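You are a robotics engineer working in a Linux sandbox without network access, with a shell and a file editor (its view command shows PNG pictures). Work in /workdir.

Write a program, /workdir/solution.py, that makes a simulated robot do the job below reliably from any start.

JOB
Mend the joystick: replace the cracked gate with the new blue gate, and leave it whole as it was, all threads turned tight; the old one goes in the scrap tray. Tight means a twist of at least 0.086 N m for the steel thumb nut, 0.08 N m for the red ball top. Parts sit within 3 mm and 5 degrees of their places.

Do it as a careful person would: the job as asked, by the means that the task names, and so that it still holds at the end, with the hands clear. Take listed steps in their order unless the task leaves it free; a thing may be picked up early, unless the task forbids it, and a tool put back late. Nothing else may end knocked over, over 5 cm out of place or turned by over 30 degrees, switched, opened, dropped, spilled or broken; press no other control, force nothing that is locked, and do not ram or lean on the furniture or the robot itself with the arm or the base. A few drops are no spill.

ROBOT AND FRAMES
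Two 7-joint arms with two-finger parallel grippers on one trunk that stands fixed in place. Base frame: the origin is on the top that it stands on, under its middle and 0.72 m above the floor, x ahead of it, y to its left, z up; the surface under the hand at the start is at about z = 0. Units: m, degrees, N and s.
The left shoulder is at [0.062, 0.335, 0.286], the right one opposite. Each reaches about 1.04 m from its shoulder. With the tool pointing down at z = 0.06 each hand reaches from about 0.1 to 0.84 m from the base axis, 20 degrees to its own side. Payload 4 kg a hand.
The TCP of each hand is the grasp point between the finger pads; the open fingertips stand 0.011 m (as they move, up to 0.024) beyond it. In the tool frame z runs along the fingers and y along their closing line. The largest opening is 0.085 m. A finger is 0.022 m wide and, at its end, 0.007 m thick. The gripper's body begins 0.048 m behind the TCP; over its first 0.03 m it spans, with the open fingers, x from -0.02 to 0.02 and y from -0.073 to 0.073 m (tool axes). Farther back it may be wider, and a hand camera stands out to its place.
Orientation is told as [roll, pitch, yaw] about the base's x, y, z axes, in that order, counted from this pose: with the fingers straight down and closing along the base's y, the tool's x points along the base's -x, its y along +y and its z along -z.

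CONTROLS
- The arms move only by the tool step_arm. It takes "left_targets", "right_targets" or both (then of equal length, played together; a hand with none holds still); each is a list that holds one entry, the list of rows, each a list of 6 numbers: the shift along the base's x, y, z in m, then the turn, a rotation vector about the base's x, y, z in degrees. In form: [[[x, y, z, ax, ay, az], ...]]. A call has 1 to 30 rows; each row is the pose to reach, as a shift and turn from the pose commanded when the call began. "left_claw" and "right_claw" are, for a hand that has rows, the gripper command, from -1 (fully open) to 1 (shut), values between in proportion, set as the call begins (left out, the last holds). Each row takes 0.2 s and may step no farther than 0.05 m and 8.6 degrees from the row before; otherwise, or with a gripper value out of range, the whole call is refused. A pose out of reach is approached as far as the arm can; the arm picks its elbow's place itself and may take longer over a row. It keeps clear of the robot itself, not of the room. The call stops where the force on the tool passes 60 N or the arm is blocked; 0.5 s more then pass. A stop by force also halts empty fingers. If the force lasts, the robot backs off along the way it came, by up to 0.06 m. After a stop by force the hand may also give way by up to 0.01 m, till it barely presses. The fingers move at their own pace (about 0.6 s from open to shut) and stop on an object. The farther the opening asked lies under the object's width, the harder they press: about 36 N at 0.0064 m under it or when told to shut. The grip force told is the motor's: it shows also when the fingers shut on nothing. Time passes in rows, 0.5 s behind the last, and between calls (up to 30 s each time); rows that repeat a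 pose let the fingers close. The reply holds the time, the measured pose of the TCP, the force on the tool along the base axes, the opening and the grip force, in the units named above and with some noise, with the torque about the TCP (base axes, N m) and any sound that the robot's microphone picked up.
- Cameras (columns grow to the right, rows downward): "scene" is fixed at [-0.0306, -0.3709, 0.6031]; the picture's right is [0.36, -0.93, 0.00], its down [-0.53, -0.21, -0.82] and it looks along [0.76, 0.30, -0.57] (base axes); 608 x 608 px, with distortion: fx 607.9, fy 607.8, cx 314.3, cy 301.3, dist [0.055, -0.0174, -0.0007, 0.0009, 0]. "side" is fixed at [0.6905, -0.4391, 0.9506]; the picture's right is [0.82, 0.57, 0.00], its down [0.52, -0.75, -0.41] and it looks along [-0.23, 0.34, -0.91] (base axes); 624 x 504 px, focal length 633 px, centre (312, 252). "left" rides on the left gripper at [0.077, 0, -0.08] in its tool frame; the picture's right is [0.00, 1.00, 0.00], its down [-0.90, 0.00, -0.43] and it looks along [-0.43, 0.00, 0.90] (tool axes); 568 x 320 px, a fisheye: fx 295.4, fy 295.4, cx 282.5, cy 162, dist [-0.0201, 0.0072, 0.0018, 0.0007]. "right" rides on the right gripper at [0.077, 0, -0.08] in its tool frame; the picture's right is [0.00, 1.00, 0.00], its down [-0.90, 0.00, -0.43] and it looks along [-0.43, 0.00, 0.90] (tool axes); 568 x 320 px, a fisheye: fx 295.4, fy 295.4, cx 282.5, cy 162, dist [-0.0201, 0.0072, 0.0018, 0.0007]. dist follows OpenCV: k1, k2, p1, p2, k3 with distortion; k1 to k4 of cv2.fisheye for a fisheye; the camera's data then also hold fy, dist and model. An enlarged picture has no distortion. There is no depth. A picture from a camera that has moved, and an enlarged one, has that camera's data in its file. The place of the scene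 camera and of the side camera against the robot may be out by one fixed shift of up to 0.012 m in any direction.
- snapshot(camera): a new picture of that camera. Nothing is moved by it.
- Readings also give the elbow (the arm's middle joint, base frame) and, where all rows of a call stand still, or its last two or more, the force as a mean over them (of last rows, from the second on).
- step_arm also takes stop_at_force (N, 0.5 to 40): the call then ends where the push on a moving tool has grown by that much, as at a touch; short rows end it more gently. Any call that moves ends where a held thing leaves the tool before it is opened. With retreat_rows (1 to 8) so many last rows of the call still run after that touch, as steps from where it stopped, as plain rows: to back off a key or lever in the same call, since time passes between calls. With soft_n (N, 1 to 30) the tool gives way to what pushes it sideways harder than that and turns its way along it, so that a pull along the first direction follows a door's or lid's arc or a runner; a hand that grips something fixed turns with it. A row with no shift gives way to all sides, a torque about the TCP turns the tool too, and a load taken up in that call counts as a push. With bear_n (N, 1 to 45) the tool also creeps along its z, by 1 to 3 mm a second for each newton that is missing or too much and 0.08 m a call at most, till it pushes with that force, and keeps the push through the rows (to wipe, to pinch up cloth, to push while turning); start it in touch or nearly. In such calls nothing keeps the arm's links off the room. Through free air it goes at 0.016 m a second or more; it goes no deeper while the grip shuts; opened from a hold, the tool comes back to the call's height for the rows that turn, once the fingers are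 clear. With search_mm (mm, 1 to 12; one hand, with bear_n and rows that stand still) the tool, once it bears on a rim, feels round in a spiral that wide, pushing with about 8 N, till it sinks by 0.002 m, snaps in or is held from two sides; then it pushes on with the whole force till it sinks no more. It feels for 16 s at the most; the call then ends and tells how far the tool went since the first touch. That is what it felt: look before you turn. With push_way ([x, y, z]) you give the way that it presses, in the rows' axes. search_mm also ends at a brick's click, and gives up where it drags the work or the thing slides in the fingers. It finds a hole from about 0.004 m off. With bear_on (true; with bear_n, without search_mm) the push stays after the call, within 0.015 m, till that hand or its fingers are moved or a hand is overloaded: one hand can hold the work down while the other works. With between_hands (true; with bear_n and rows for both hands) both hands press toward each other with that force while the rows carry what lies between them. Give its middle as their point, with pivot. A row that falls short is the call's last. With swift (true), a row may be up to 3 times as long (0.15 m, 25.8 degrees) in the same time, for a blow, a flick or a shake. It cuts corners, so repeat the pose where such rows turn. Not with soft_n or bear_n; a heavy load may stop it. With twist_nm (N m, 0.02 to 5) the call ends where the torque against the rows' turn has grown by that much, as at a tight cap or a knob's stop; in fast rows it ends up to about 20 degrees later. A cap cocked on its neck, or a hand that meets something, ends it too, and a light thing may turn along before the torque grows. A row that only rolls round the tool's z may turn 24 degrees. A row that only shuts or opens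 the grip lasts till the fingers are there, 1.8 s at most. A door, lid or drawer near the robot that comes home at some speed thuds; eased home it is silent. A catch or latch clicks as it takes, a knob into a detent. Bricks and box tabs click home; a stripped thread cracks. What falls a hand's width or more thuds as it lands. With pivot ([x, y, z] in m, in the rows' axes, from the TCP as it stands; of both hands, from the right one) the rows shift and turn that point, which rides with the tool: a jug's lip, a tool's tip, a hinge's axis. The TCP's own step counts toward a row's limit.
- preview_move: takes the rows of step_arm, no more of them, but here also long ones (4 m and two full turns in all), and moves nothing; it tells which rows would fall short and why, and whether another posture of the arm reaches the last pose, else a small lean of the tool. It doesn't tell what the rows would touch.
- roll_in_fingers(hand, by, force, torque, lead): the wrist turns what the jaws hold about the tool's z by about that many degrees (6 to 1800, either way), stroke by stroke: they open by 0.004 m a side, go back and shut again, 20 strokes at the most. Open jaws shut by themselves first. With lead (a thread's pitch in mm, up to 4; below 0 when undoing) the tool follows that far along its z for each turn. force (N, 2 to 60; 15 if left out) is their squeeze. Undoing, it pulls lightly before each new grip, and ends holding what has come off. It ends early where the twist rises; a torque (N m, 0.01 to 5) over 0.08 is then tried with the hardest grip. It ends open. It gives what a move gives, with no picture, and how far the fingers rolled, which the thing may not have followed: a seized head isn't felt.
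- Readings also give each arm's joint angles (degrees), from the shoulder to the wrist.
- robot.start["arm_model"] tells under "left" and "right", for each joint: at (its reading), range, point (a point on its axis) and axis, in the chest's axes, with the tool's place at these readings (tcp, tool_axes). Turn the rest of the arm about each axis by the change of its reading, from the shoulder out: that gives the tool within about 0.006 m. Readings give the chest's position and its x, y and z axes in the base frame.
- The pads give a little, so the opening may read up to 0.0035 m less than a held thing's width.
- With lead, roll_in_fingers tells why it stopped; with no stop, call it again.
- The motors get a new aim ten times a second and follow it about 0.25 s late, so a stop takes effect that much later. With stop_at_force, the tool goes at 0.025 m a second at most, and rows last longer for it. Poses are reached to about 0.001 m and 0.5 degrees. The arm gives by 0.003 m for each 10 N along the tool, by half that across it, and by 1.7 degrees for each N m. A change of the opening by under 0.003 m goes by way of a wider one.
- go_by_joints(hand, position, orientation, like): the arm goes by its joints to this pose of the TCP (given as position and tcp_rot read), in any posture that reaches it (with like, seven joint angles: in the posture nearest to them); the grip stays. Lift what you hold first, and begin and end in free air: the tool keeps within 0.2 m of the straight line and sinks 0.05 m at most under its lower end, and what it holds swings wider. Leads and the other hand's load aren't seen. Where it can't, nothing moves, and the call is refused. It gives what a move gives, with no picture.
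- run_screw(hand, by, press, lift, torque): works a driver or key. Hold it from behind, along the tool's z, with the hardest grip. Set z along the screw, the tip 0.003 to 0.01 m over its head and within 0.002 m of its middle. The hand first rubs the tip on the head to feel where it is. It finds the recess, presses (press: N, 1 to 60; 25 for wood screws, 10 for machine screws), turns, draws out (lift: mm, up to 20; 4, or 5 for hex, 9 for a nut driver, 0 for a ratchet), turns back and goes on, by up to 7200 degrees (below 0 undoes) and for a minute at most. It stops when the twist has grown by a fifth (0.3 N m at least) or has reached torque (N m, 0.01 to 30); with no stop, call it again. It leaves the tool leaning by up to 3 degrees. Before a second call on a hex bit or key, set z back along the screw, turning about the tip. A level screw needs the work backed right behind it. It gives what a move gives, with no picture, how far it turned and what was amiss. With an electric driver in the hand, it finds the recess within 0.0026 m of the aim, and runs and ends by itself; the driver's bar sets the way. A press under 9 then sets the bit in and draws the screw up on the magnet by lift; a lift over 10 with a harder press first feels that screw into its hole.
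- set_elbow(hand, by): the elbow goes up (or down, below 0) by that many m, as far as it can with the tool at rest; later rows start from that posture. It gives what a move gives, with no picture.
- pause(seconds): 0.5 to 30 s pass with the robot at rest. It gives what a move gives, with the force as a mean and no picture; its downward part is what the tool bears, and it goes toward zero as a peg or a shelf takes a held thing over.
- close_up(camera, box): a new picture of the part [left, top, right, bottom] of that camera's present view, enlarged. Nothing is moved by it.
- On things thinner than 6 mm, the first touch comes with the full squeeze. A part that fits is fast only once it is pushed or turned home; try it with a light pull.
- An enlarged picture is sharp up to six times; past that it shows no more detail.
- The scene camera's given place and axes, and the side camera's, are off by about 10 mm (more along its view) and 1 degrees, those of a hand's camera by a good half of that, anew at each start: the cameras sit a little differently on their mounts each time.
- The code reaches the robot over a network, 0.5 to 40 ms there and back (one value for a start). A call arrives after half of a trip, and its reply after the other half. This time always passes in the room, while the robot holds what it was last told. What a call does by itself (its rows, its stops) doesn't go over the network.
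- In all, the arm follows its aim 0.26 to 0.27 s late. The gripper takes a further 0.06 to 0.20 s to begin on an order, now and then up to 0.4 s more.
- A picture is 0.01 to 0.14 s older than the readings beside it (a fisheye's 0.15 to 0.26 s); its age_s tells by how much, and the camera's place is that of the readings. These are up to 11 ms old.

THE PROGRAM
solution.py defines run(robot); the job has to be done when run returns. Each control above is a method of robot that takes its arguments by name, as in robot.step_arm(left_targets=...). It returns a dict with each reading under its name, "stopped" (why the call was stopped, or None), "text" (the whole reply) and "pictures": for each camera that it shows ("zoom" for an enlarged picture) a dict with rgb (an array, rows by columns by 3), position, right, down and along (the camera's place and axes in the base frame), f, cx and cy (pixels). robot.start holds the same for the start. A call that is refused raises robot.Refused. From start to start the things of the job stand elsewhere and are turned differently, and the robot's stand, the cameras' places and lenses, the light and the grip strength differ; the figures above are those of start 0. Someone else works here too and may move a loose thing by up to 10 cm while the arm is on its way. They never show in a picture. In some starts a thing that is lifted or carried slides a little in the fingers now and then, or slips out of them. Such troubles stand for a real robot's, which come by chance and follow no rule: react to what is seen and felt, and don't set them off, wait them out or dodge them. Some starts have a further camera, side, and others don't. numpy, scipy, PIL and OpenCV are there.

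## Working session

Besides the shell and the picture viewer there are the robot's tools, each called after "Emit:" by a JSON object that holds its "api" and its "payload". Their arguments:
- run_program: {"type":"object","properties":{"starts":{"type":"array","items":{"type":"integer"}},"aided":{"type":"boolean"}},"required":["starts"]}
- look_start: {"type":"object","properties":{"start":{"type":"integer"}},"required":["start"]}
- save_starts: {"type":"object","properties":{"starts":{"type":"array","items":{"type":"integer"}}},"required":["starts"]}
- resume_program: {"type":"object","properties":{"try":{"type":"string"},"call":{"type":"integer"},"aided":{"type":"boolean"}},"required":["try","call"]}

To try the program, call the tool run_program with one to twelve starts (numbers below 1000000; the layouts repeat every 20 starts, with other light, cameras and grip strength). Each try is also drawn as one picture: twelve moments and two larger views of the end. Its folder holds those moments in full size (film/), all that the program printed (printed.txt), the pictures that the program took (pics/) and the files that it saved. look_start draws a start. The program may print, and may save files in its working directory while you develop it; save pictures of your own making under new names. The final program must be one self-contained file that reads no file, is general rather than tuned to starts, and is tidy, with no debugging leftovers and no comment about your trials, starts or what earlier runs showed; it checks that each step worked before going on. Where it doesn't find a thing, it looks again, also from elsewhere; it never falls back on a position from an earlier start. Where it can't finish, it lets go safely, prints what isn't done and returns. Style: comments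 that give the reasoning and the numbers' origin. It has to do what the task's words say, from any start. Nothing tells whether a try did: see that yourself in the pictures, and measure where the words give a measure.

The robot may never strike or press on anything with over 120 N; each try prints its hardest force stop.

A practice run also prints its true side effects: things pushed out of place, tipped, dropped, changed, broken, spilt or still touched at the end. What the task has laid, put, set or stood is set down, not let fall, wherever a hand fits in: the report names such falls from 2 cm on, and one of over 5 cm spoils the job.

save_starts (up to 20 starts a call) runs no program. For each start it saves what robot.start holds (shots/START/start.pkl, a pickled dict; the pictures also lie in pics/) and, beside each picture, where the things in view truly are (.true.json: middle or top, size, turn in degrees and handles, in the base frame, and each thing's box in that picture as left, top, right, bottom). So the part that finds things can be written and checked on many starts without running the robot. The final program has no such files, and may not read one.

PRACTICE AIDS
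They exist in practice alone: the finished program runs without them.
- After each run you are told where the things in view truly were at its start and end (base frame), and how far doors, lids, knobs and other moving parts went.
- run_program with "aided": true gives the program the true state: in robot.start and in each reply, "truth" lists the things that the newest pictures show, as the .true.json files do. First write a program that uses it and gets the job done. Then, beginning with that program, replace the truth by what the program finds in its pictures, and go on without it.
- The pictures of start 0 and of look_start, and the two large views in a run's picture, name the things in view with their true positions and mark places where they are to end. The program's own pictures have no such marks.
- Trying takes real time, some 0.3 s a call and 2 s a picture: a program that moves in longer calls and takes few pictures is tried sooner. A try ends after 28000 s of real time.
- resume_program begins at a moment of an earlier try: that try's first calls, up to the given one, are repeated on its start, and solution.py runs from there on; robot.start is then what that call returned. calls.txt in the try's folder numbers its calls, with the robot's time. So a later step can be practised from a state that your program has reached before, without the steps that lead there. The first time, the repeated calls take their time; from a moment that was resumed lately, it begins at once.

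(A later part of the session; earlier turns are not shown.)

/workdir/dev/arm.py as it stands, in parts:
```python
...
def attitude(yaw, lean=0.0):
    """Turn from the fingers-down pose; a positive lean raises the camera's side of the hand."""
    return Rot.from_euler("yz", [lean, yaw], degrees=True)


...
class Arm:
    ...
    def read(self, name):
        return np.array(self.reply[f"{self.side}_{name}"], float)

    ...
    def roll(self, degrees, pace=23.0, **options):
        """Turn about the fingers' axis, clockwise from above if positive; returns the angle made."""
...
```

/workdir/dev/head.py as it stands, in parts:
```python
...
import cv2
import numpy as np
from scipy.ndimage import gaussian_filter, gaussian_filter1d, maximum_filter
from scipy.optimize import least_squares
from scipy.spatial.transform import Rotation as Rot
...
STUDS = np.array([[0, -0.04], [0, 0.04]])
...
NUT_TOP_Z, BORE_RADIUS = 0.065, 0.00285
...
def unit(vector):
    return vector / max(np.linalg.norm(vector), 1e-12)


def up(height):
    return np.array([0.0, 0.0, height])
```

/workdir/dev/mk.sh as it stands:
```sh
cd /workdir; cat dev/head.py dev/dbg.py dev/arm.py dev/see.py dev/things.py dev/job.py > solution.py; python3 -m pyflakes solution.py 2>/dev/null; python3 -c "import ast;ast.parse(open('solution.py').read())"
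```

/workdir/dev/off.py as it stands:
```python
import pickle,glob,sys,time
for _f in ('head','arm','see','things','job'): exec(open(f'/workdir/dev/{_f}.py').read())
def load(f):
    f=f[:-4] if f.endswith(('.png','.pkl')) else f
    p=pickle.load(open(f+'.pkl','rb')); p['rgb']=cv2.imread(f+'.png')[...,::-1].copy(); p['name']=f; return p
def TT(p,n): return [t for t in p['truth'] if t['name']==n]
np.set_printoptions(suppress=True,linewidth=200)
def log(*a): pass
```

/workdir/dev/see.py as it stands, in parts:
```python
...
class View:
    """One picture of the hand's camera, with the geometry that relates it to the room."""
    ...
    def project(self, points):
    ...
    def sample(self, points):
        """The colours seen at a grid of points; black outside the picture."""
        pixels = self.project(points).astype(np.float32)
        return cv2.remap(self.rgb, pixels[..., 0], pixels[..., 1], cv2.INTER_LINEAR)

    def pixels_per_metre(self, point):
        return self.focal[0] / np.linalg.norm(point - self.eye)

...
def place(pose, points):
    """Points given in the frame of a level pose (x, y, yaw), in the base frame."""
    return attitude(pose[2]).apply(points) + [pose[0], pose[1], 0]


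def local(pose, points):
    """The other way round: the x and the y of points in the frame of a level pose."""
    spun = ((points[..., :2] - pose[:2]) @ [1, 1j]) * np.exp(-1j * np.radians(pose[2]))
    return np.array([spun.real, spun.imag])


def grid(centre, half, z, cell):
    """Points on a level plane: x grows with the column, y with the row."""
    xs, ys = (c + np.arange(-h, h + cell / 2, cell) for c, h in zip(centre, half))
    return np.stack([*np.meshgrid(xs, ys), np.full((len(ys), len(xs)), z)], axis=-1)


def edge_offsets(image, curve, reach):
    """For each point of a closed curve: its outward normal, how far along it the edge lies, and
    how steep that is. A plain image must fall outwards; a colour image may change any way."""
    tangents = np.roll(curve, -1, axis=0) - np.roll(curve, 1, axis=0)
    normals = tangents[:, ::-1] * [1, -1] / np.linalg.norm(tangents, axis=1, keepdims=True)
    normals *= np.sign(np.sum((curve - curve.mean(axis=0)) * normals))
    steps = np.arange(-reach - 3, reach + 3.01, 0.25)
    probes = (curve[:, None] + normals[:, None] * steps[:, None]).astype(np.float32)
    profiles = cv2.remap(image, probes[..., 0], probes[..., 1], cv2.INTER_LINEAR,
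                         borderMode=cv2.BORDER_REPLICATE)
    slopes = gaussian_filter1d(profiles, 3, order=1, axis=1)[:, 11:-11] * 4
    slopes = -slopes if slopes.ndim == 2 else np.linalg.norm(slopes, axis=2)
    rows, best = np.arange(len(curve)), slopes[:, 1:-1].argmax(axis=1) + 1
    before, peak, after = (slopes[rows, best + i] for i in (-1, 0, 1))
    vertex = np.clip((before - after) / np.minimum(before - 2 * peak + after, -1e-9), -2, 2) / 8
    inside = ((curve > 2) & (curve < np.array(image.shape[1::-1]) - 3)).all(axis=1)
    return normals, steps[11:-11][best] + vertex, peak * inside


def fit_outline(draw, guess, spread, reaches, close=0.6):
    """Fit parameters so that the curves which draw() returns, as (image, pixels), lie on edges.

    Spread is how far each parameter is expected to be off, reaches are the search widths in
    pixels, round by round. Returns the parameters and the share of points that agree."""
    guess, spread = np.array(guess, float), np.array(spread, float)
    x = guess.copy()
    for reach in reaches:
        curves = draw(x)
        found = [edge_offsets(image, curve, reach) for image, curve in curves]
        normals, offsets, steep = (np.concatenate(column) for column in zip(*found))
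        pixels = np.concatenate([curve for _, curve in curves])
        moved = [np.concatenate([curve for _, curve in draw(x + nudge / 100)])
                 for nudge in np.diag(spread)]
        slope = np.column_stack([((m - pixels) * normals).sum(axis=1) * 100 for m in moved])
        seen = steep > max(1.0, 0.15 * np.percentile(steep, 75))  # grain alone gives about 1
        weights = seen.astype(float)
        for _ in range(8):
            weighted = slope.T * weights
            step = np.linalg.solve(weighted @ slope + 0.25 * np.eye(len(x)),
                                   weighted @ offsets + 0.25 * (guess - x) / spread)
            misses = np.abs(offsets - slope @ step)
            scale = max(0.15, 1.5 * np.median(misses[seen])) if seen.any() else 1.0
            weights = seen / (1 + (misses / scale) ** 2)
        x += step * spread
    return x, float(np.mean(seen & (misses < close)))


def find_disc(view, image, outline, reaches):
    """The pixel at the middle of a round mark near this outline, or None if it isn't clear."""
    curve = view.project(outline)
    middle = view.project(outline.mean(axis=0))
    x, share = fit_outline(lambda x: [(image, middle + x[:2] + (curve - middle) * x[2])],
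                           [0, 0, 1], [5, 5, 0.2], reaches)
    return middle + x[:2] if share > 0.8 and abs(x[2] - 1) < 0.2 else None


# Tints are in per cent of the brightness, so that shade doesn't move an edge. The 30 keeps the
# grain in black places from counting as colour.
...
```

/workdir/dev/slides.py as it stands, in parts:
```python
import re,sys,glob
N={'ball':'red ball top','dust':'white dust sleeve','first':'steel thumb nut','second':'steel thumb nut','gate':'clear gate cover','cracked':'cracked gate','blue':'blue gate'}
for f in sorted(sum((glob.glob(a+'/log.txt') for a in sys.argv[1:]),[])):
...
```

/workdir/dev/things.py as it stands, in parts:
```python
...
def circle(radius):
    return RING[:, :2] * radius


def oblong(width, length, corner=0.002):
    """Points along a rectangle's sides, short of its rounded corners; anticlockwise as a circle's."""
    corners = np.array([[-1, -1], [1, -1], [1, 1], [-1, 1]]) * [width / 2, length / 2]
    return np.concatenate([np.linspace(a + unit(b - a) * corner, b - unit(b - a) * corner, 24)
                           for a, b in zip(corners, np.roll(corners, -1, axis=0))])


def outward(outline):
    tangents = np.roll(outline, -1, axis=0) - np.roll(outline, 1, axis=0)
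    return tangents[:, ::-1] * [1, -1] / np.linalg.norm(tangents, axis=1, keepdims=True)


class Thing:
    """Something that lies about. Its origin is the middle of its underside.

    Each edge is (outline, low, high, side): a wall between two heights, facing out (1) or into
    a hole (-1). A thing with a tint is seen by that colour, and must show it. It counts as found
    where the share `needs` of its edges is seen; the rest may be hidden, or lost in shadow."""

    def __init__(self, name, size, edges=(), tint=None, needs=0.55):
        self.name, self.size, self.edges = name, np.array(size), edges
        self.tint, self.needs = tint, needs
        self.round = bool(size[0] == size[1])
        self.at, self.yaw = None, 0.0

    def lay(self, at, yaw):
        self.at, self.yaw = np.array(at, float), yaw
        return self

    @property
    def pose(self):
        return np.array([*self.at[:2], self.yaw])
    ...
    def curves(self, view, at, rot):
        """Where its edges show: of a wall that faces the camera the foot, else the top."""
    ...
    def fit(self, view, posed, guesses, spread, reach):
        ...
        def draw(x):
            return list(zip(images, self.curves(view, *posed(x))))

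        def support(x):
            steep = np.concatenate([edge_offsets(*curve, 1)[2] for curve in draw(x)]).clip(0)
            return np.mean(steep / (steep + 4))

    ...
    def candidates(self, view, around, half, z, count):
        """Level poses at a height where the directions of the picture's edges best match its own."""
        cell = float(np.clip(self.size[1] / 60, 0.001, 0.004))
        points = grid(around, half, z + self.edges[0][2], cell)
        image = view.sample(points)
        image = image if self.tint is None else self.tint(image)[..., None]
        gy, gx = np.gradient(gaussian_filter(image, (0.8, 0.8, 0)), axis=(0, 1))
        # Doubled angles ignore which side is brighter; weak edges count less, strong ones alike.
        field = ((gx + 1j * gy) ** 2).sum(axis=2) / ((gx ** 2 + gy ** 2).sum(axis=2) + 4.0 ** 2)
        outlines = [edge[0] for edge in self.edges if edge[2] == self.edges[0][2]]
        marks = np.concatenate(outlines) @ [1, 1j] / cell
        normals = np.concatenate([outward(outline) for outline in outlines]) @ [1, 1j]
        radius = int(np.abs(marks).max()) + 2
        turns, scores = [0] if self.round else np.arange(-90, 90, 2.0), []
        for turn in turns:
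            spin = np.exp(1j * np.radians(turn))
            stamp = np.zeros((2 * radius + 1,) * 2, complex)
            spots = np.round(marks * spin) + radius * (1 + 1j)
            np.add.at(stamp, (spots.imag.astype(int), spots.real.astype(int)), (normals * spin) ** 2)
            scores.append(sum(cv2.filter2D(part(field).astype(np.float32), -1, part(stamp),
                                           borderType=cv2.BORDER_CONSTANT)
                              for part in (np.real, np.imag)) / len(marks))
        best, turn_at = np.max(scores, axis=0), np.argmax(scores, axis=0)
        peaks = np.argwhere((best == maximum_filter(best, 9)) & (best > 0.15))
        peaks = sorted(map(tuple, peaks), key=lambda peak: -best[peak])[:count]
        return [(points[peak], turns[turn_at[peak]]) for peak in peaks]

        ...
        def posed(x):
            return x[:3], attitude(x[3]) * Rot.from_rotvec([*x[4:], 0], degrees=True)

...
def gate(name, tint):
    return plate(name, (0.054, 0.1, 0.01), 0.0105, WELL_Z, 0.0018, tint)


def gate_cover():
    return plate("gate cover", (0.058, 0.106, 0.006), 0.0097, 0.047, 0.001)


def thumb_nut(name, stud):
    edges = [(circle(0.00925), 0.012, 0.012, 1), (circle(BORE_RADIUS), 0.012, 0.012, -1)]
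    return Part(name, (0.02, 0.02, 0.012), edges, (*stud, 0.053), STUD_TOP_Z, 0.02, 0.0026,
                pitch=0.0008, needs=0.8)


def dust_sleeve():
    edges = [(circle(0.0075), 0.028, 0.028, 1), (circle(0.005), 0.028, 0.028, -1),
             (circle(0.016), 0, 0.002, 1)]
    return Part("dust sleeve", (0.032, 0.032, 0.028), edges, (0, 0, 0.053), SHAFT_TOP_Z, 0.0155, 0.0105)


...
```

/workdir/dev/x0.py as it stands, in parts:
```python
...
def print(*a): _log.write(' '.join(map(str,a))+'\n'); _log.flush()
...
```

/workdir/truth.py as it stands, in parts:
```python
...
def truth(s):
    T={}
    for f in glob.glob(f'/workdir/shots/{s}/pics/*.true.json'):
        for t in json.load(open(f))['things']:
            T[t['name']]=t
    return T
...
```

View /workdir/start0/pics/000_scene.png

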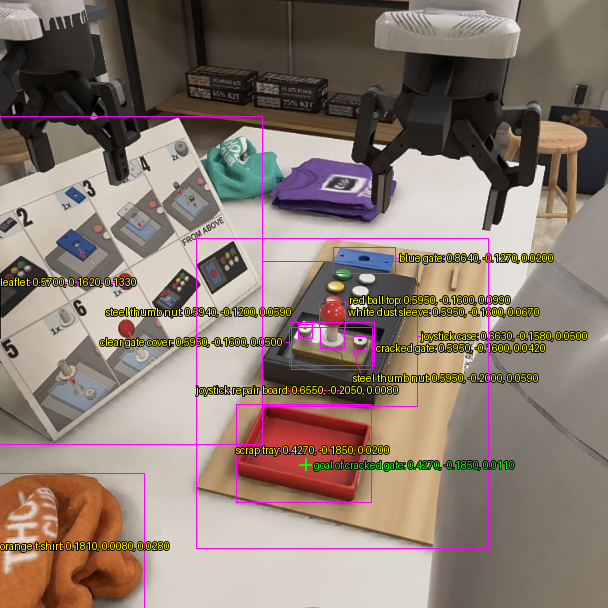

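```bash
cd /workdir && cat > dev/t11.py <<'E'
exec(open('dev/off.py').read())
sys.path.insert(0,'.'); from truth import truth
for s in range(20):
    T=truth(s); g=T['blue gate']; B=np.array([*place([*g['centre'][:2],g['yaw']],[-0.215,-0.06,0])[:2],g['yaw']])
    L=T['leaflet']; P=[*L['centre'][:2],L['yaw']]; a,b=np.array(L['size'][:2])/2
    c=local(B,place(P,[[-a,-b,0],[a,-b,0],[a,b,0],[-a,b,0]])).T
    k=T['joystick case']; t=T['scrap tray']
    sh=[(np.round(local(B,np.array(v['corners'])).T[np.argmin(np.abs(local(B,np.array(v['corners']))[0]))],2).tolist(),v['top_z']) for n,v in T.items() if 'corners' in v]
    print(s,'B',np.round(B,2),'leaf',np.round(c[np.argsort(c[:,1])[:2]],2).tolist(),'case',np.round(local(B,np.array(k['centre'])),2),round(k['yaw']-B[2]),'tray',np.round(local(B,np.array(t['centre'])),2),round(t['yaw']-B[2]),sh)
E
python3 dev/t11.py
```

```text
0 B [ 0.66 -0.21  5.  ] leaf [[0.12, 0.22], [-0.28, 0.35]] case [0.01 0.05] -4 tray [-0.23  0.04] 0 [([-0.33, 0.26], 0.094)]
1 B [ 0.63 -0.19  6.  ] leaf [[0.32, 0.18], [-0.09, 0.25]] case [0.02 0.03] 7 tray [-0.23  0.04] 0 [([-0.3, 0.25], 0.094)]
2 B [ 0.7 -0.2  1. ] leaf [[-0.18, 0.21], [0.23, 0.31]] case [-0.02  0.01] -3 tray [-0.23  0.04] 0 [([-0.34, 0.23], 0.094)]
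3 B [ 0.63 -0.2   0.  ] leaf [[-0.31, 0.24], [0.11, 0.26]] case [-0.   -0.04] 5 tray [-0.22  0.04] 0 [([-0.33, 0.23], 0.094)]
4 B [ 0.65 -0.2  -1.  ] leaf [[-0.16, 0.25], [0.25, 0.34]] case [0.   0.01] -3 tray [-0.22  0.04] 0 [([-0.35, 0.22], 0.094)]
5 B [ 0.66 -0.19  1.  ] leaf [[-0.23, 0.2], [0.18, 0.29]] case [-0.    0.04] -3 tray [-0.23  0.04] 0 []
6 B [ 0.67 -0.2   0.  ] leaf [[-0.21, 0.25], [0.2, 0.32]] case [-0.01  0.04] 2 tray [-0.23  0.04] 0 [([-0.31, 0.22], 0.094)]
7 B [ 0.63 -0.2   3.  ] leaf [[0.2, 0.22], [-0.22, 0.3]] case [ 0.01 -0.03] -11 tray [-0.22  0.04] 0 []
8 B [ 0.62 -0.2  -1.  ] leaf [[-0.26, 0.21], [0.15, 0.29]] case [-0.01  0.05] 1 tray [-0.22  0.04] 0 [([-0.32, 0.22], 0.094)]
9 B [ 0.65 -0.2  -1.  ] leaf [[0.2, 0.28], [-0.22, 0.28]] case [-0.    0.03] 0 tray [-0.22  0.04] 0 []
10 B [ 0.66 -0.16 12.  ] leaf [[0.29, 0.21], [-0.12, 0.26]] case [ 0.02 -0.03] 9 tray [-0.22  0.04] 0 [([-0.31, 0.26], 0.094)]
11 B [ 0.67 -0.19  3.  ] leaf [[0.18, 0.2], [-0.22, 0.33]] case [0.01 0.01] 4 tray [-0.22  0.04] 0 [([-0.35, 0.23], 0.094)]
12 B [ 0.65 -0.16 10.  ] leaf [[0.26, 0.21], [-0.15, 0.28]] case [ 0.01 -0.01] 18 tray [-0.23  0.04] 0 [([-0.3, 0.24], 0.094)]
13 B [ 0.64 -0.19  2.  ] leaf [[0.14, 0.18], [-0.26, 0.32]] case [-0.01  0.  ] 2 tray [-0.23  0.04] 0 [([-0.33, 0.22], 0.094)]
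14 B [ 0.63 -0.18  4.  ] leaf [[0.26, 0.25], [-0.16, 0.28]] case [ 0.03 -0.03] -4 tray [0.04 0.17] 114 [([-0.32, 0.23], 0.094)]
15 B [ 0.64 -0.18  5.  ] leaf [[-0.11, 0.21], [0.3, 0.29]] case [ 0.02 -0.01] 6 tray [-0.23  0.04] 0 [([-0.32, 0.23], 0.094)]
16 B [ 0.68 -0.19  6.  ] leaf [[0.23, 0.2], [-0.18, 0.27]] case [-0.01 -0.  ] 2 tray [-0.23  0.04] 0 [([-0.35, 0.25], 0.094)]
17 B [ 0.66 -0.19  4.  ] leaf [[0.12, 0.2], [-0.28, 0.33]] case [ 0.02 -0.01] 12 tray [-0.22  0.04] 0 [([-0.34, 0.24], 0.094)]
18 B [ 0.63 -0.21  2.  ] leaf [[-0.12, 0.18], [0.28, 0.3]] case [ 0.01 -0.03] -10 tray [-0.22  0.04] 0 [([-0.32, 0.25], 0.094)]
19 B [ 0.63 -0.19  3.  ] leaf [[-0.14, 0.2], [0.28, 0.23]] case [0.   0.02] 4 tray [-0.22  0.04] 0 [([-0.32, 0.23], 0.094)]
```

```bash
cd /workdir && cat > dev/t12.py <<'E'
exec(open('dev/off.py').read())
D=pickle.load(open('/tmp/drops.pkl','rb')); pickle.dump(D,open('dev/drops.pkl','wb'))
N={'ball':'red ball top','dust':'white dust sleeve','first':'steel thumb nut','second':'steel thumb nut','gate':'clear gate cover','cracked':'cracked gate','blue':'blue gate'}
out={}
for i,(name,tilt,*fs) in enumerate(D):
    for f in fs:
        p=load(f); h,w=p['rgb'].shape[:2]; k=name.split()[0]; r=h//6 if k in('ball','dust','first','second') else h//3
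        im=cv2.resize(p['rgb'][h//2-r:h//2+r,w//2-r:w//2+r,::-1],(200,200),interpolation=cv2.INTER_AREA).copy()
        cv2.putText(im,f'{i} {tilt}',(3,14),0,0.5,(0,255,0),1)
        out.setdefault('ball' if k=='ball' else 'round' if r==h//6 else 'plate',[]).append(im)
print(p['rgb'].shape,len(D))
for k,v in out.items():
    v+= [v[0]*0]*(-len(v)%8)
    cv2.imwrite(f'/tmp/m_{k}.png',np.vstack([np.hstack(v[i:i+8]) for i in range(0,len(v),8)]))
E
python3 dev/t12.py
```

```text
(568, 568, 3) 34
```

View /tmp/m_round.png

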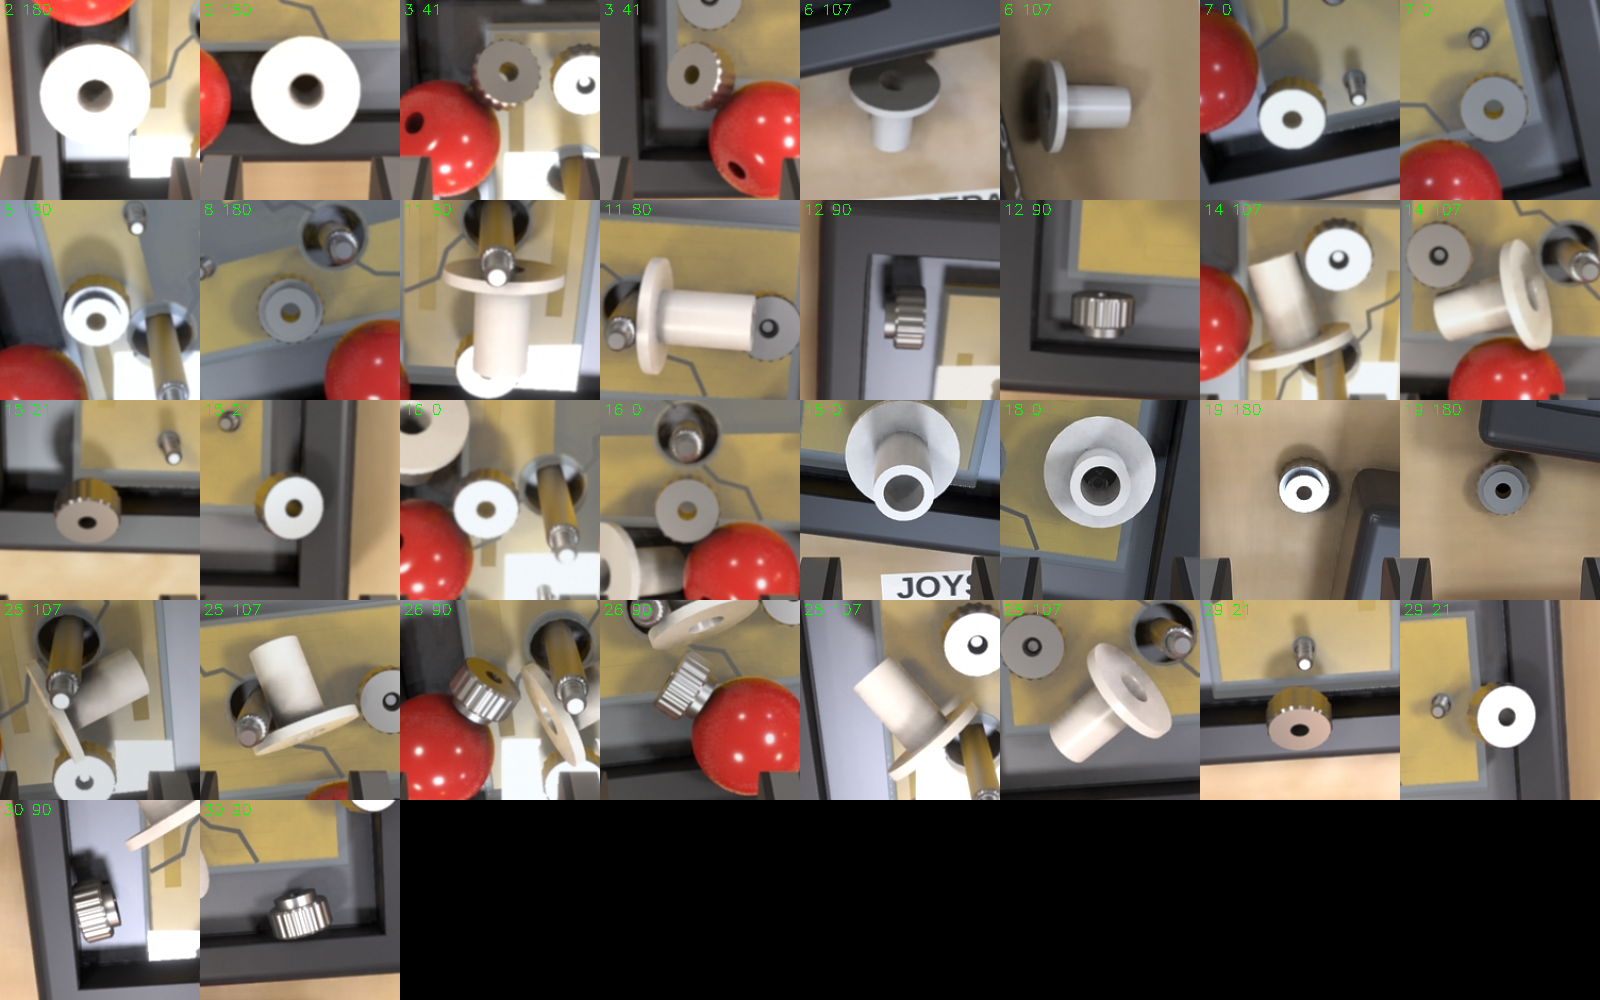

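View /tmp/m_ball.png

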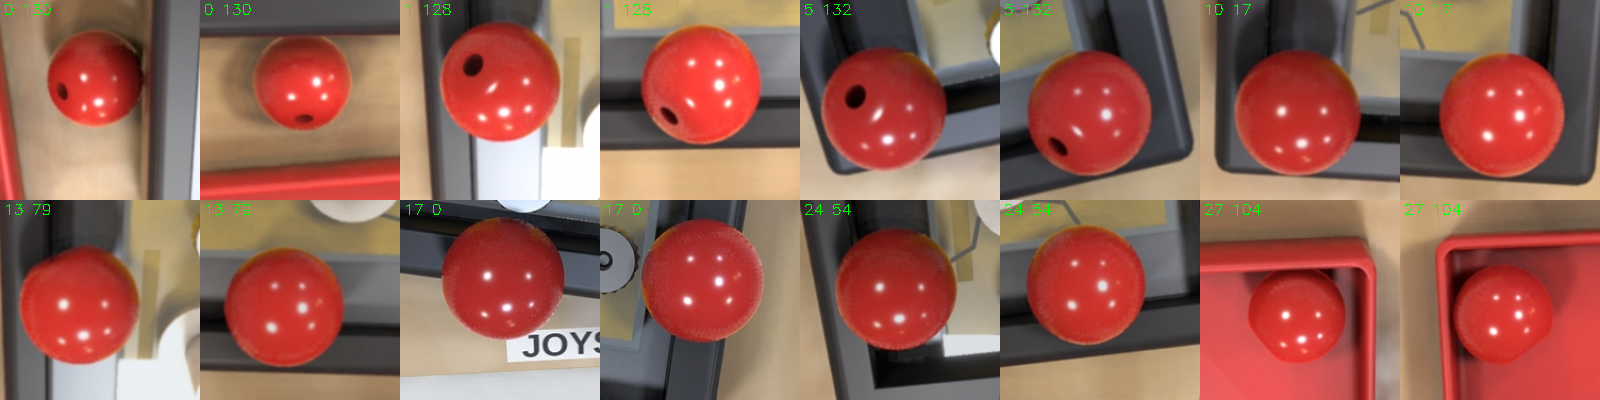

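```bash
cd /workdir && cat dev/slides.py; python3 dev/slides.py "runs/01[45]*" | cut -c1-200 | head -50; grep -h "^GRASP.*False" runs/01[45]*/log.txt | python3 -c "
import sys,re,numpy as np
for l in sys.stdin:
    a=re.findall(r'\[([^]]*)\]',l); d=np.array(a[1].split(),float)
    if np.abs(d[:3]).max()>1.5 or np.abs(d[3:]).max()>1.5: print(l.split('False')[0],d,l.split()[-1])
" | head -30
```

```text
import re,sys,glob
N={'ball':'red ball top','dust':'white dust sleeve','first':'steel thumb nut','second':'steel thumb nut','gate':'clear gate cover','cracked':'cracked gate','blue':'blue gate'}
for f in sorted(sum((glob.glob(a+'/log.txt') for a in sys.argv[1:]),[])):
    part=None; out=[]; last=None; base=None
    for l in open(f):
        if l.startswith('== take'): part=l.split()[2]; base=None
        m=re.search(r't=([\d.]+) .*-> \[([-\d.]+), ([-\d.]+), ([-\d.]+)\].* o=([\d.]+) g=([\d.]+)',l)
        if m:
            last=list(map(float,m.groups()))
            if last[5]<5: base=None
        m=re.search(r'true (.*)\d \[([-\d.]+), ([-\d.]+), ([-\d.]+)\] (\S+) (\S+)',l)
        if m and part and m.group(1)==N[part] and last[5]>5:
            x,y,z=[float(m.group(i))*1000 for i in (2,3,4)]
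            if last[4]>5 and abs(x-last[1])+abs(y-last[2])>25: continue
            d=last[3]-z
            if base is None: base=(d,last[0])
            elif abs(d-base[0])>1.9 and (last[4]>5 or abs(x-last[1])+abs(y-last[2])<70): out.append(f"{part}@{last[0]:.0f}:{d-base[0]:+.0f}{'OUT' if last[4]<5 else ''}"); base=(d,base[1])
    print(f.split('/')[1],*out)
014_start100
014_start102 first@318:+37OUT
014_start109
014_start114 second@450:-2 gate@486:+128OUT
015_start123
015_start125
015_start126
015_start127
015_start128 second@438:+9OUT
015_start131
015_start132
015_start133 cracked@517:+3
015_start134 first@314:-2 blue@596:+70OUT
015_start136
015_start138 cracked@536:+8 cracked@540:+38OUT
015_start139
GRASP blue gate  [ 0.57  0.44 -1.92 -0.68  0.07] 0.69
GRASP blue gate  [ 1.32 -0.48 -2.67 -0.45  0.07] 0.95
GRASP ball top  [ 0.71  0.44  1.56 -1.6   0.  ] 0.75
GRASP blue gate  [ 0.25  0.27 -3.03  0.65 -0.27] 0.68
GRASP blue gate  [ 0.95  0.36 -2.62  0.08 -0.05] 0.73
GRASP blue gate  [ 0.1  -0.11 -0.86  1.9  -0.16] 0.47
GRASP blue gate  [-2.55 -0.43  5.57  1.85 -0.45] 0.42
GRASP first thumb nut  [-0.13  0.09 -1.88  0.8   0.  ] 0.91
```

```bash
cd /workdir && mkdir -p dev/v2 && cp dev/{head,arm,see,things,job}.py dev/v2/ && python3 - <<'E'
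import re
p='dev/see.py'; s=open(p).read()
old=s[s.index('def edge_offsets'):s.index('def fit_outline')]
new='''def outward(outline):
    """The outward normals of a closed curve."""
    tangents = np.roll(outline, -1, axis=0) - np.roll(outline, 1, axis=0)
    normals = tangents[:, ::-1] * [1, -1] / np.linalg.norm(tangents, axis=1, keepdims=True)
    return normals * np.sign(np.sum((outline - outline.mean(axis=0)) * normals))


def edge_offsets(image, curve, normals, reach):
    """For each point of a curve: how far along its normal the edge lies, and how steep that is.
    A plain image must fall along the normal; a colour image may change any way."""
    steps = np.arange(-reach - 3, reach + 3.01, 0.25)
    probes = (curve[:, None] + normals[:, None] * steps[:, None]).astype(np.float32)
    profiles = cv2.remap(image, probes[..., 0], probes[..., 1], cv2.INTER_LINEAR,
                         borderMode=cv2.BORDER_REPLICATE)
    slopes = gaussian_filter1d(profiles, 3, order=1, axis=1)[:, 11:-11] * 4
    slopes = -slopes if slopes.ndim == 2 else np.linalg.norm(slopes, axis=2)
    rows, best = np.arange(len(curve)), slopes[:, 1:-1].argmax(axis=1) + 1
    before, peak, after = (slopes[rows, best + i] for i in (-1, 0, 1))
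    vertex = np.clip((before - after) / np.minimum(before - 2 * peak + after, -1e-9), -2, 2) / 8
    inside = ((curve > 2) & (curve < np.array(image.shape[1::-1]) - 3)).all(axis=1)
    return steps[11:-11][best] + vertex, peak * inside


'''
s=s.replace(old,new)
s=s.replace('''    """Fit parameters so that the curves which draw() returns, as (image, pixels), lie on edges.
''','''    """Fit parameters so that the curves which draw() returns lie on edges; each of them is
    (image, pixels, normals).
''')
s=s.replace('''        found = [edge_offsets(image, curve, reach) for image, curve in curves]
        normals, offsets, steep = (np.concatenate(column) for column in zip(*found))
        pixels = np.concatenate([curve for _, curve in curves])
        moved = [np.concatenate([curve for _, curve in draw(x + nudge / 100)])
''','''        found = [(*curve[1:], *edge_offsets(*curve, reach)) for curve in curves]
        pixels, normals, offsets, steep = (np.concatenate(column) for column in zip(*found))
        moved = [np.concatenate([curve[1] for curve in draw(x + nudge / 100)])
''')
s=s.replace('''    x, share = fit_outline(lambda x: [(image, middle + x[:2] + (curve - middle) * x[2])],
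''','''    x, share = fit_outline(lambda x: [(image, middle + x[:2] + (curve - middle) * x[2], outward(curve))],
''')
s=s.replace('''# Tints are in per cent''','''def edge_field(image):
    """The directions of an image's edges as complex numbers. Doubled angles ignore which side is
    brighter; weak edges count less, strong ones alike."""
    gy, gx = np.gradient(gaussian_filter(image, (0.8, 0.8, 0)), axis=(0, 1))
    return ((gx + 1j * gy) ** 2).sum(axis=2) / ((gx ** 2 + gy ** 2).sum(axis=2) + 4.0 ** 2)


# Tints are in per cent''')
open(p,'w').write(s)
p='dev/things.py'; s=open(p).read()
old=s[s.index('def outward'):s.index('class Thing')]
s=s.replace(old,'')
s=s.replace('''            return list(zip(images, self.curves(view, *posed(x))))
''','''            curves = self.curves(view, *posed(x))
            return list(zip(images, curves, map(outward, curves)))
''')
s=s.replace("edge_offsets(*curve, 1)[2]","edge_offsets(*curve, 1)[1]")
old=s[s.index("        image = image if self.tint is None"):s.index("        outlines = [edge[0]")]
s=s.replace(old,"        field = edge_field(image if self.tint is None else self.tint(image)[..., None])\n")
open(p,'w').write(s)
p='dev/head.py'; s=open(p).read()
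s=s.replace("import numpy as np\n","import numpy as np\nfrom scipy.fft import fft2, ifft2\n")
open(p,'w').write(s)
E
cat > dev/fallen.py <<'E'
# --------------------------------------------------------------------------- fallen parts

def directions(count):
    """So many unit vectors, spread evenly by the golden angle."""
    z, turn = np.linspace(1, -1, count), np.arange(count) * np.pi * (3 - np.sqrt(5))
    return np.column_stack([np.sqrt(1 - z * z) * np.cos(turn), np.sqrt(1 - z * z) * np.sin(turn), z])


def standing_along(axis):
    """The least turn that brings a part's own axis to this direction."""
    return Rot.from_rotvec(unit(np.cross(up(1), axis) + [1e-9, 0, 0]) * np.arccos(np.clip(axis[2], -1, 1)))


def showing_edges(part, eye):
    """Points on the edges that show from a place, and their directions, all in the part's frame."""
    rings, uprights = list(part.bores), []
    for width, length, low, high in part.solid:
        outline = circle(width / 2)[::2] if part.round else oblong(width, length)[1::3]
        rings += [(outline, low), (outline, high)]
        if part.round:
            limb = unit(eye[1::-1] * [1, -1]) * width / 2
            uprights += [[*(side * limb), z] for side in (1, -1) for z in np.arange(low + 0.001, high, 0.0015)]
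    points = np.concatenate([np.insert(outline, 2, z, axis=1) for outline, z in rings] + [np.reshape(uprights, (-1, 3))])
    ways = np.concatenate([np.insert(outward(outline)[:, ::-1] * [1, -1], 2, 0, axis=1) for outline, _ in rings]
                          + [np.tile(up(1), (len(uprights), 1))])
    x, y, z = np.moveaxis(points[:, None] + np.outer(np.arange(0.001, 0.03, 0.001), unit(eye)), 2, 0)
    hidden = np.zeros(len(points), bool)
    for width, length, low, high in part.solid:
        depth = width / 2 - np.hypot(x, y) if part.round else np.minimum(width / 2 - abs(x), length / 2 - abs(y))
        hidden |= ((depth > 0.0002) & (z > low + 0.0001) & (z < high - 0.0001)).any(axis=1)
    return points[~hidden] - up(part.size[2] / 2), ways[~hidden]


def drawn(view, middle, rot, points, ways):
    pixels = view.project(middle + rot.apply(points))
    ahead = view.project(middle + rot.apply(points + 0.0001 * ways)) - pixels
    return view.rgb, pixels, ahead[:, ::-1] * [1, -1] / (np.linalg.norm(ahead, axis=1, keepdims=True) + 1e-9)


def attitudes_of(part):
    if part.round:
        return [standing_along(axis) for axis in directions(240)]
    slants = [(0, 0)] + [slant for a in (-55, -40, -25, -12, 12, 25, 40, 55) for slant in ((a, 0), (0, a))]
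    slants += list(itertools.product((-15, 15), repeat=2))
    return [attitude(yaw) * Rot.from_euler("yx", slant, degrees=True) for yaw in range(0, 180, 4) for slant in slants]


def fallen_candidates(part, views, around, count):
    cell = 0.001 if part.round else 0.002
    grids = np.array([grid(around, (63.5 * cell,) * 2, z, cell) for z in np.arange(0.008, 0.085, 4 * cell)])
    spectra = np.array([[fft2(edge_field(view.sample(points)).astype(np.complex64)) for view in views] for points in grids])
    best, best_level, best_turn = np.full((128, 128), -1.0), *np.zeros((2, 128, 128), int)
    middle, turns = np.array([*around, 0.04]), attitudes_of(part)
    for index, rot in enumerate(turns):
        stamps = np.zeros((len(views), 128, 128), np.complex64)
        for view, stamp in zip(views, stamps):
            sight = view.eye - middle
            points, ways = (rot.apply(v) for v in showing_edges(part, rot.inv().apply(sight)))
            spots, ways = ((v - np.outer(v[:, 2], sight / sight[2])) @ [1, 1j, 0] for v in (points / cell, ways))
            spots = np.round(spots)
            np.add.at(stamp, (spots.imag.astype(int), spots.real.astype(int)), -ways ** 2 / (abs(ways) ** 2 + 1e-9) / len(spots))
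        scores = ifft2((spectra * fft2(stamps).conj()).sum(axis=1)).real / len(views)
        top = scores.max(axis=0)
        better = top > best
        best[better], best_level[better], best_turn[better] = top[better], scores[:, better].argmax(axis=0), index
    peaks = sorted(map(tuple, np.argwhere(best == maximum_filter(best, 5))), key=lambda peak: -best[peak])[:count]
    return [(best[peak], grids[best_level[peak]][peak], turns[best_turn[peak]]) for peak in peaks]


def fit_fallen(part, views, middle, rot):
    scale = views[0].pixels_per_metre(middle)
    for reaches in ((0.003, 0.002), (0.0015, 0.001), (0.001, 0.0005)):
        edges = [showing_edges(part, rot.inv().apply(view.eye - middle)) for view in views]

        def draw(x):
            turned = Rot.from_rotvec(x[3:], degrees=True) * rot
            return [drawn(view, x[:3], turned, *edge) for view, edge in zip(views, edges)]

        x, share = fit_outline(draw, [*middle, 0, 0, 0], [0.002] * 3 + [5] * 3,
                               [max(reach * scale, 1.5) for reach in reaches], max(0.7, 0.0004 * scale))
        middle, rot = x[:3], Rot.from_rotvec(x[3:], degrees=True) * rot
    return share, middle, rot
E
cat > dev/t13.py <<'E'
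exec(open('dev/off.py').read()); exec(open('dev/fallen.py').read())
D=pickle.load(open('dev/drops.pkl','rb'))
N={'ball':'red ball top','dust':'white dust sleeve','first':'steel thumb nut','second':'steel thumb nut','gate':'clear gate cover','cracked':'cracked gate','blue':'blue gate'}
def mk(k):
    if k=='dust':
        p=dust_sleeve(); p.solid=[(0.032,0.032,0,0.003),(0.0155,0.0155,0.003,0.028)]; p.bores=[(circle(0.005)[::3],z) for z in (0,0.028)]
    elif k in('first','second'):
        p=thumb_nut('nut',STUDS[0]); p.solid=[(0.013,0.013,0,0.004),(0.019,0.019,0.004,0.012)]; p.bores=[(circle(BORE_RADIUS)[::4],z) for z in (0,0.012)]
    else:
        p=gate_cover() if k=='gate' else gate(k,None); p.solid=[(*(p.size[:2]-0.0004),0,p.size[2])]; p.bores=[(e[0][::3],z) for e in p.edges[1:] for z in (0,p.size[2])]
    return p
ims=[]
for i,(name,tilt,*fs) in enumerate(D):
    k=name.split()[0]
    if k=='ball' or (sys.argv[1]=='r')!=(k in('dust','first','second')): continue
    P=[load(f) for f in fs]; views=[View(p,p['mount']) for p in P]; part=mk(k); v=views[0]
    c=min((np.array(t['centre']) for t in TT(P[0],N[k])),key=lambda c:np.linalg.norm(v.project(c)-284))
    t0=time.time(); cs=fallen_candidates(part,views,c[:2]+[0.01,-0.015],6); t1=time.time()
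    res=[]
    for sc,m,r in cs:
        for fl in (0,180) if part.round else (0,):
            res.append((*fit_fallen(part,views,m,r*Rot.from_euler('x',fl,degrees=True)),sc))
    res.sort(key=lambda r:-r[0])
    print(i,k,tilt,'%.1f %.1f'%(t1-t0,time.time()-t1),'|'.join(f" {s:.2f} ({sc:.2f}) e{np.linalg.norm(m-c)*1000:.1f} t{np.degrees(np.arccos(r.apply(up(1))[2])):.0f} " for s,m,r,sc in res[:4]))
    s,m,r,_=res[0]
    for v in views:
        im=cv2.resize(v.picture['rgb'][...,::-1],None,fx=2,fy=2); px=drawn(v,m,r,*showing_edges(part,r.inv().apply(v.eye-m)))[1]
        for q in px: cv2.circle(im,tuple(np.round(q*2+0.5).astype(int)),2 if part.round else 4,(0,255,0),-1)
        R=150 if part.round else 420; im=cv2.resize(im[568-R:568+R,568-R:568+R],(200,200),interpolation=cv2.INTER_AREA); cv2.putText(im,str(i),(3,14),0,0.5,(0,255,255),1); ims.append(im)
ims+=[ims[0]*0]*(-len(ims)%8); cv2.imwrite('/tmp/m.png',np.vstack([np.hstack(ims[i:i+8]) for i in range(0,len(ims),8)]))
E
python3 dev/t13.py r
```

```text
2 dust 180 4.8 1.0  0.66 (0.91) e2.3 t174 | 0.64 (0.90) e3.1 t170 | 0.59 (0.51) e3.6 t167 | 0.41 (0.52) e37.3 t157 
3 first 41 4.5 0.7  0.85 (0.83) e24.5 t4 | 0.62 (0.72) e3.2 t9 | 0.42 (0.54) e37.6 t99 | 0.36 (0.56) e49.1 t154 
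6 dust 107 4.3 0.9  0.67 (0.57) e0.8 t107 | 0.38 (0.57) e5.8 t87 | 0.38 (0.37) e71.6 t86 | 0.35 (0.37) e71.3 t89 
7 first 0 4.3 0.8  0.62 (0.85) e3.7 t22 | 0.56 (0.64) e74.0 t79 | 0.56 (0.55) e47.1 t14 | 0.55 (0.64) e74.0 t79 
8 second 180 4.0 0.8  0.87 (0.91) e57.6 t2 | 0.61 (0.81) e2.6 t7 | 0.60 (0.71) e45.7 t108 | 0.59 (0.81) e1.0 t177 
11 dust 80 4.6 0.6  0.71 (0.46) e0.3 t80 | 0.45 (0.46) e4.3 t96 | 0.41 (0.46) e68.2 t95 | 0.41 (0.46) e63.2 t84 
12 second 90 4.6 0.9  0.56 (0.53) e10.2 t60 | 0.44 (0.52) e35.5 t100 | 0.43 (0.52) e23.6 t100 | 0.42 (0.52) e34.9 t81 
14 dust 107 4.8 1.0  0.72 (0.57) e1.0 t107 | 0.46 (0.57) e8.3 t70 | 0.45 (0.61) e34.6 t143 | 0.35 (0.53) e43.0 t24 
15 first 21 5.2 0.8  0.56 (0.81) e3.3 t11 | 0.45 (0.56) e38.4 t100 | 0.45 (0.56) e40.1 t74 | 0.38 (0.55) e36.1 t74 
16 second 0 5.3 0.8  0.76 (0.88) e1.2 t11 | 0.67 (0.67) e57.3 t22 | 0.66 (0.62) e57.3 t22 | 0.45 (0.58) e54.6 t64 
18 dust 0 4.6 0.8  0.65 (0.71) e23.9 t172 | 0.65 (0.74) e23.5 t173 | 0.62 (0.59) e23.7 t172 | 0.62 (0.75) e23.9 t173 
19 second 180 4.5 0.8  0.59 (0.53) e71.8 t109 | 0.55 (0.84) e2.2 t11 | 0.50 (0.53) e71.8 t85 | 0.50 (0.51) e63.3 t100 
25 dust 107 5.2 1.0  0.76 (0.52) e0.5 t107 | 0.56 (0.50) e12.1 t105 | 0.53 (0.50) e11.6 t79 | 0.45 (0.52) e0.8 t68 
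26 second 90 4.9 0.7  0.68 (0.70) e35.4 t103 | 0.64 (0.68) e34.7 t105 | 0.63 (0.72) e37.0 t103 | 0.57 (0.64) e28.5 t2 
28 dust 107 4.7 1.0  0.70 (0.62) e0.8 t107 | 0.42 (0.62) e2.8 t67 | 0.40 (0.48) e52.8 t72 | 0.37 (0.47) e101.0 t86 
29 first 21 5.3 0.9  0.77 (0.84) e1.2 t23 | 0.54 (0.49) e59.2 t87 | 0.49 (0.49) e54.3 t88 | 0.45 (0.49) e47.3 t110 
30 second 90 4.7 0.7  0.65 (0.78) e46.9 t23 | 0.64 (0.56) e56.7 t6 | 0.63 (0.80) e47.0 t23 | 0.54 (0.55) e43.1 t102 
```

```bash
cd /workdir && cat > /tmp/v.py <<'E'
exec(open('dev/off.py').read())
D=pickle.load(open('dev/drops.pkl','rb')); ims=[]
N={'dust':'white dust sleeve','first':'steel thumb nut','second':'steel thumb nut'}
for i in (12,30,19,8,6,2):
    for f in D[i][2:]:
        p=load(f); v=View(p,p['mount']); c=min((np.array(t['centre']) for t in TT(p,N[D[i][0].split()[0]])),key=lambda c:np.linalg.norm(v.project(c)-284))
        s=v.pixels_per_metre(c)/1000; u=v.project(c); k=(14 if 'nut' in D[i][0] else 8)/s
        im=cv2.warpAffine(p['rgb'][...,::-1],np.array([[k,0,190-k*u[0]],[0,k,190-k*u[1]]]),(380,380),flags=cv2.INTER_CUBIC)
        ims.append(im)
cv2.imwrite('/tmp/m.png',np.vstack([np.hstack(ims[i:i+4]) for i in range(0,12,4)]))
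E
python3 /tmp/v.py
```

```text
(no output)
```

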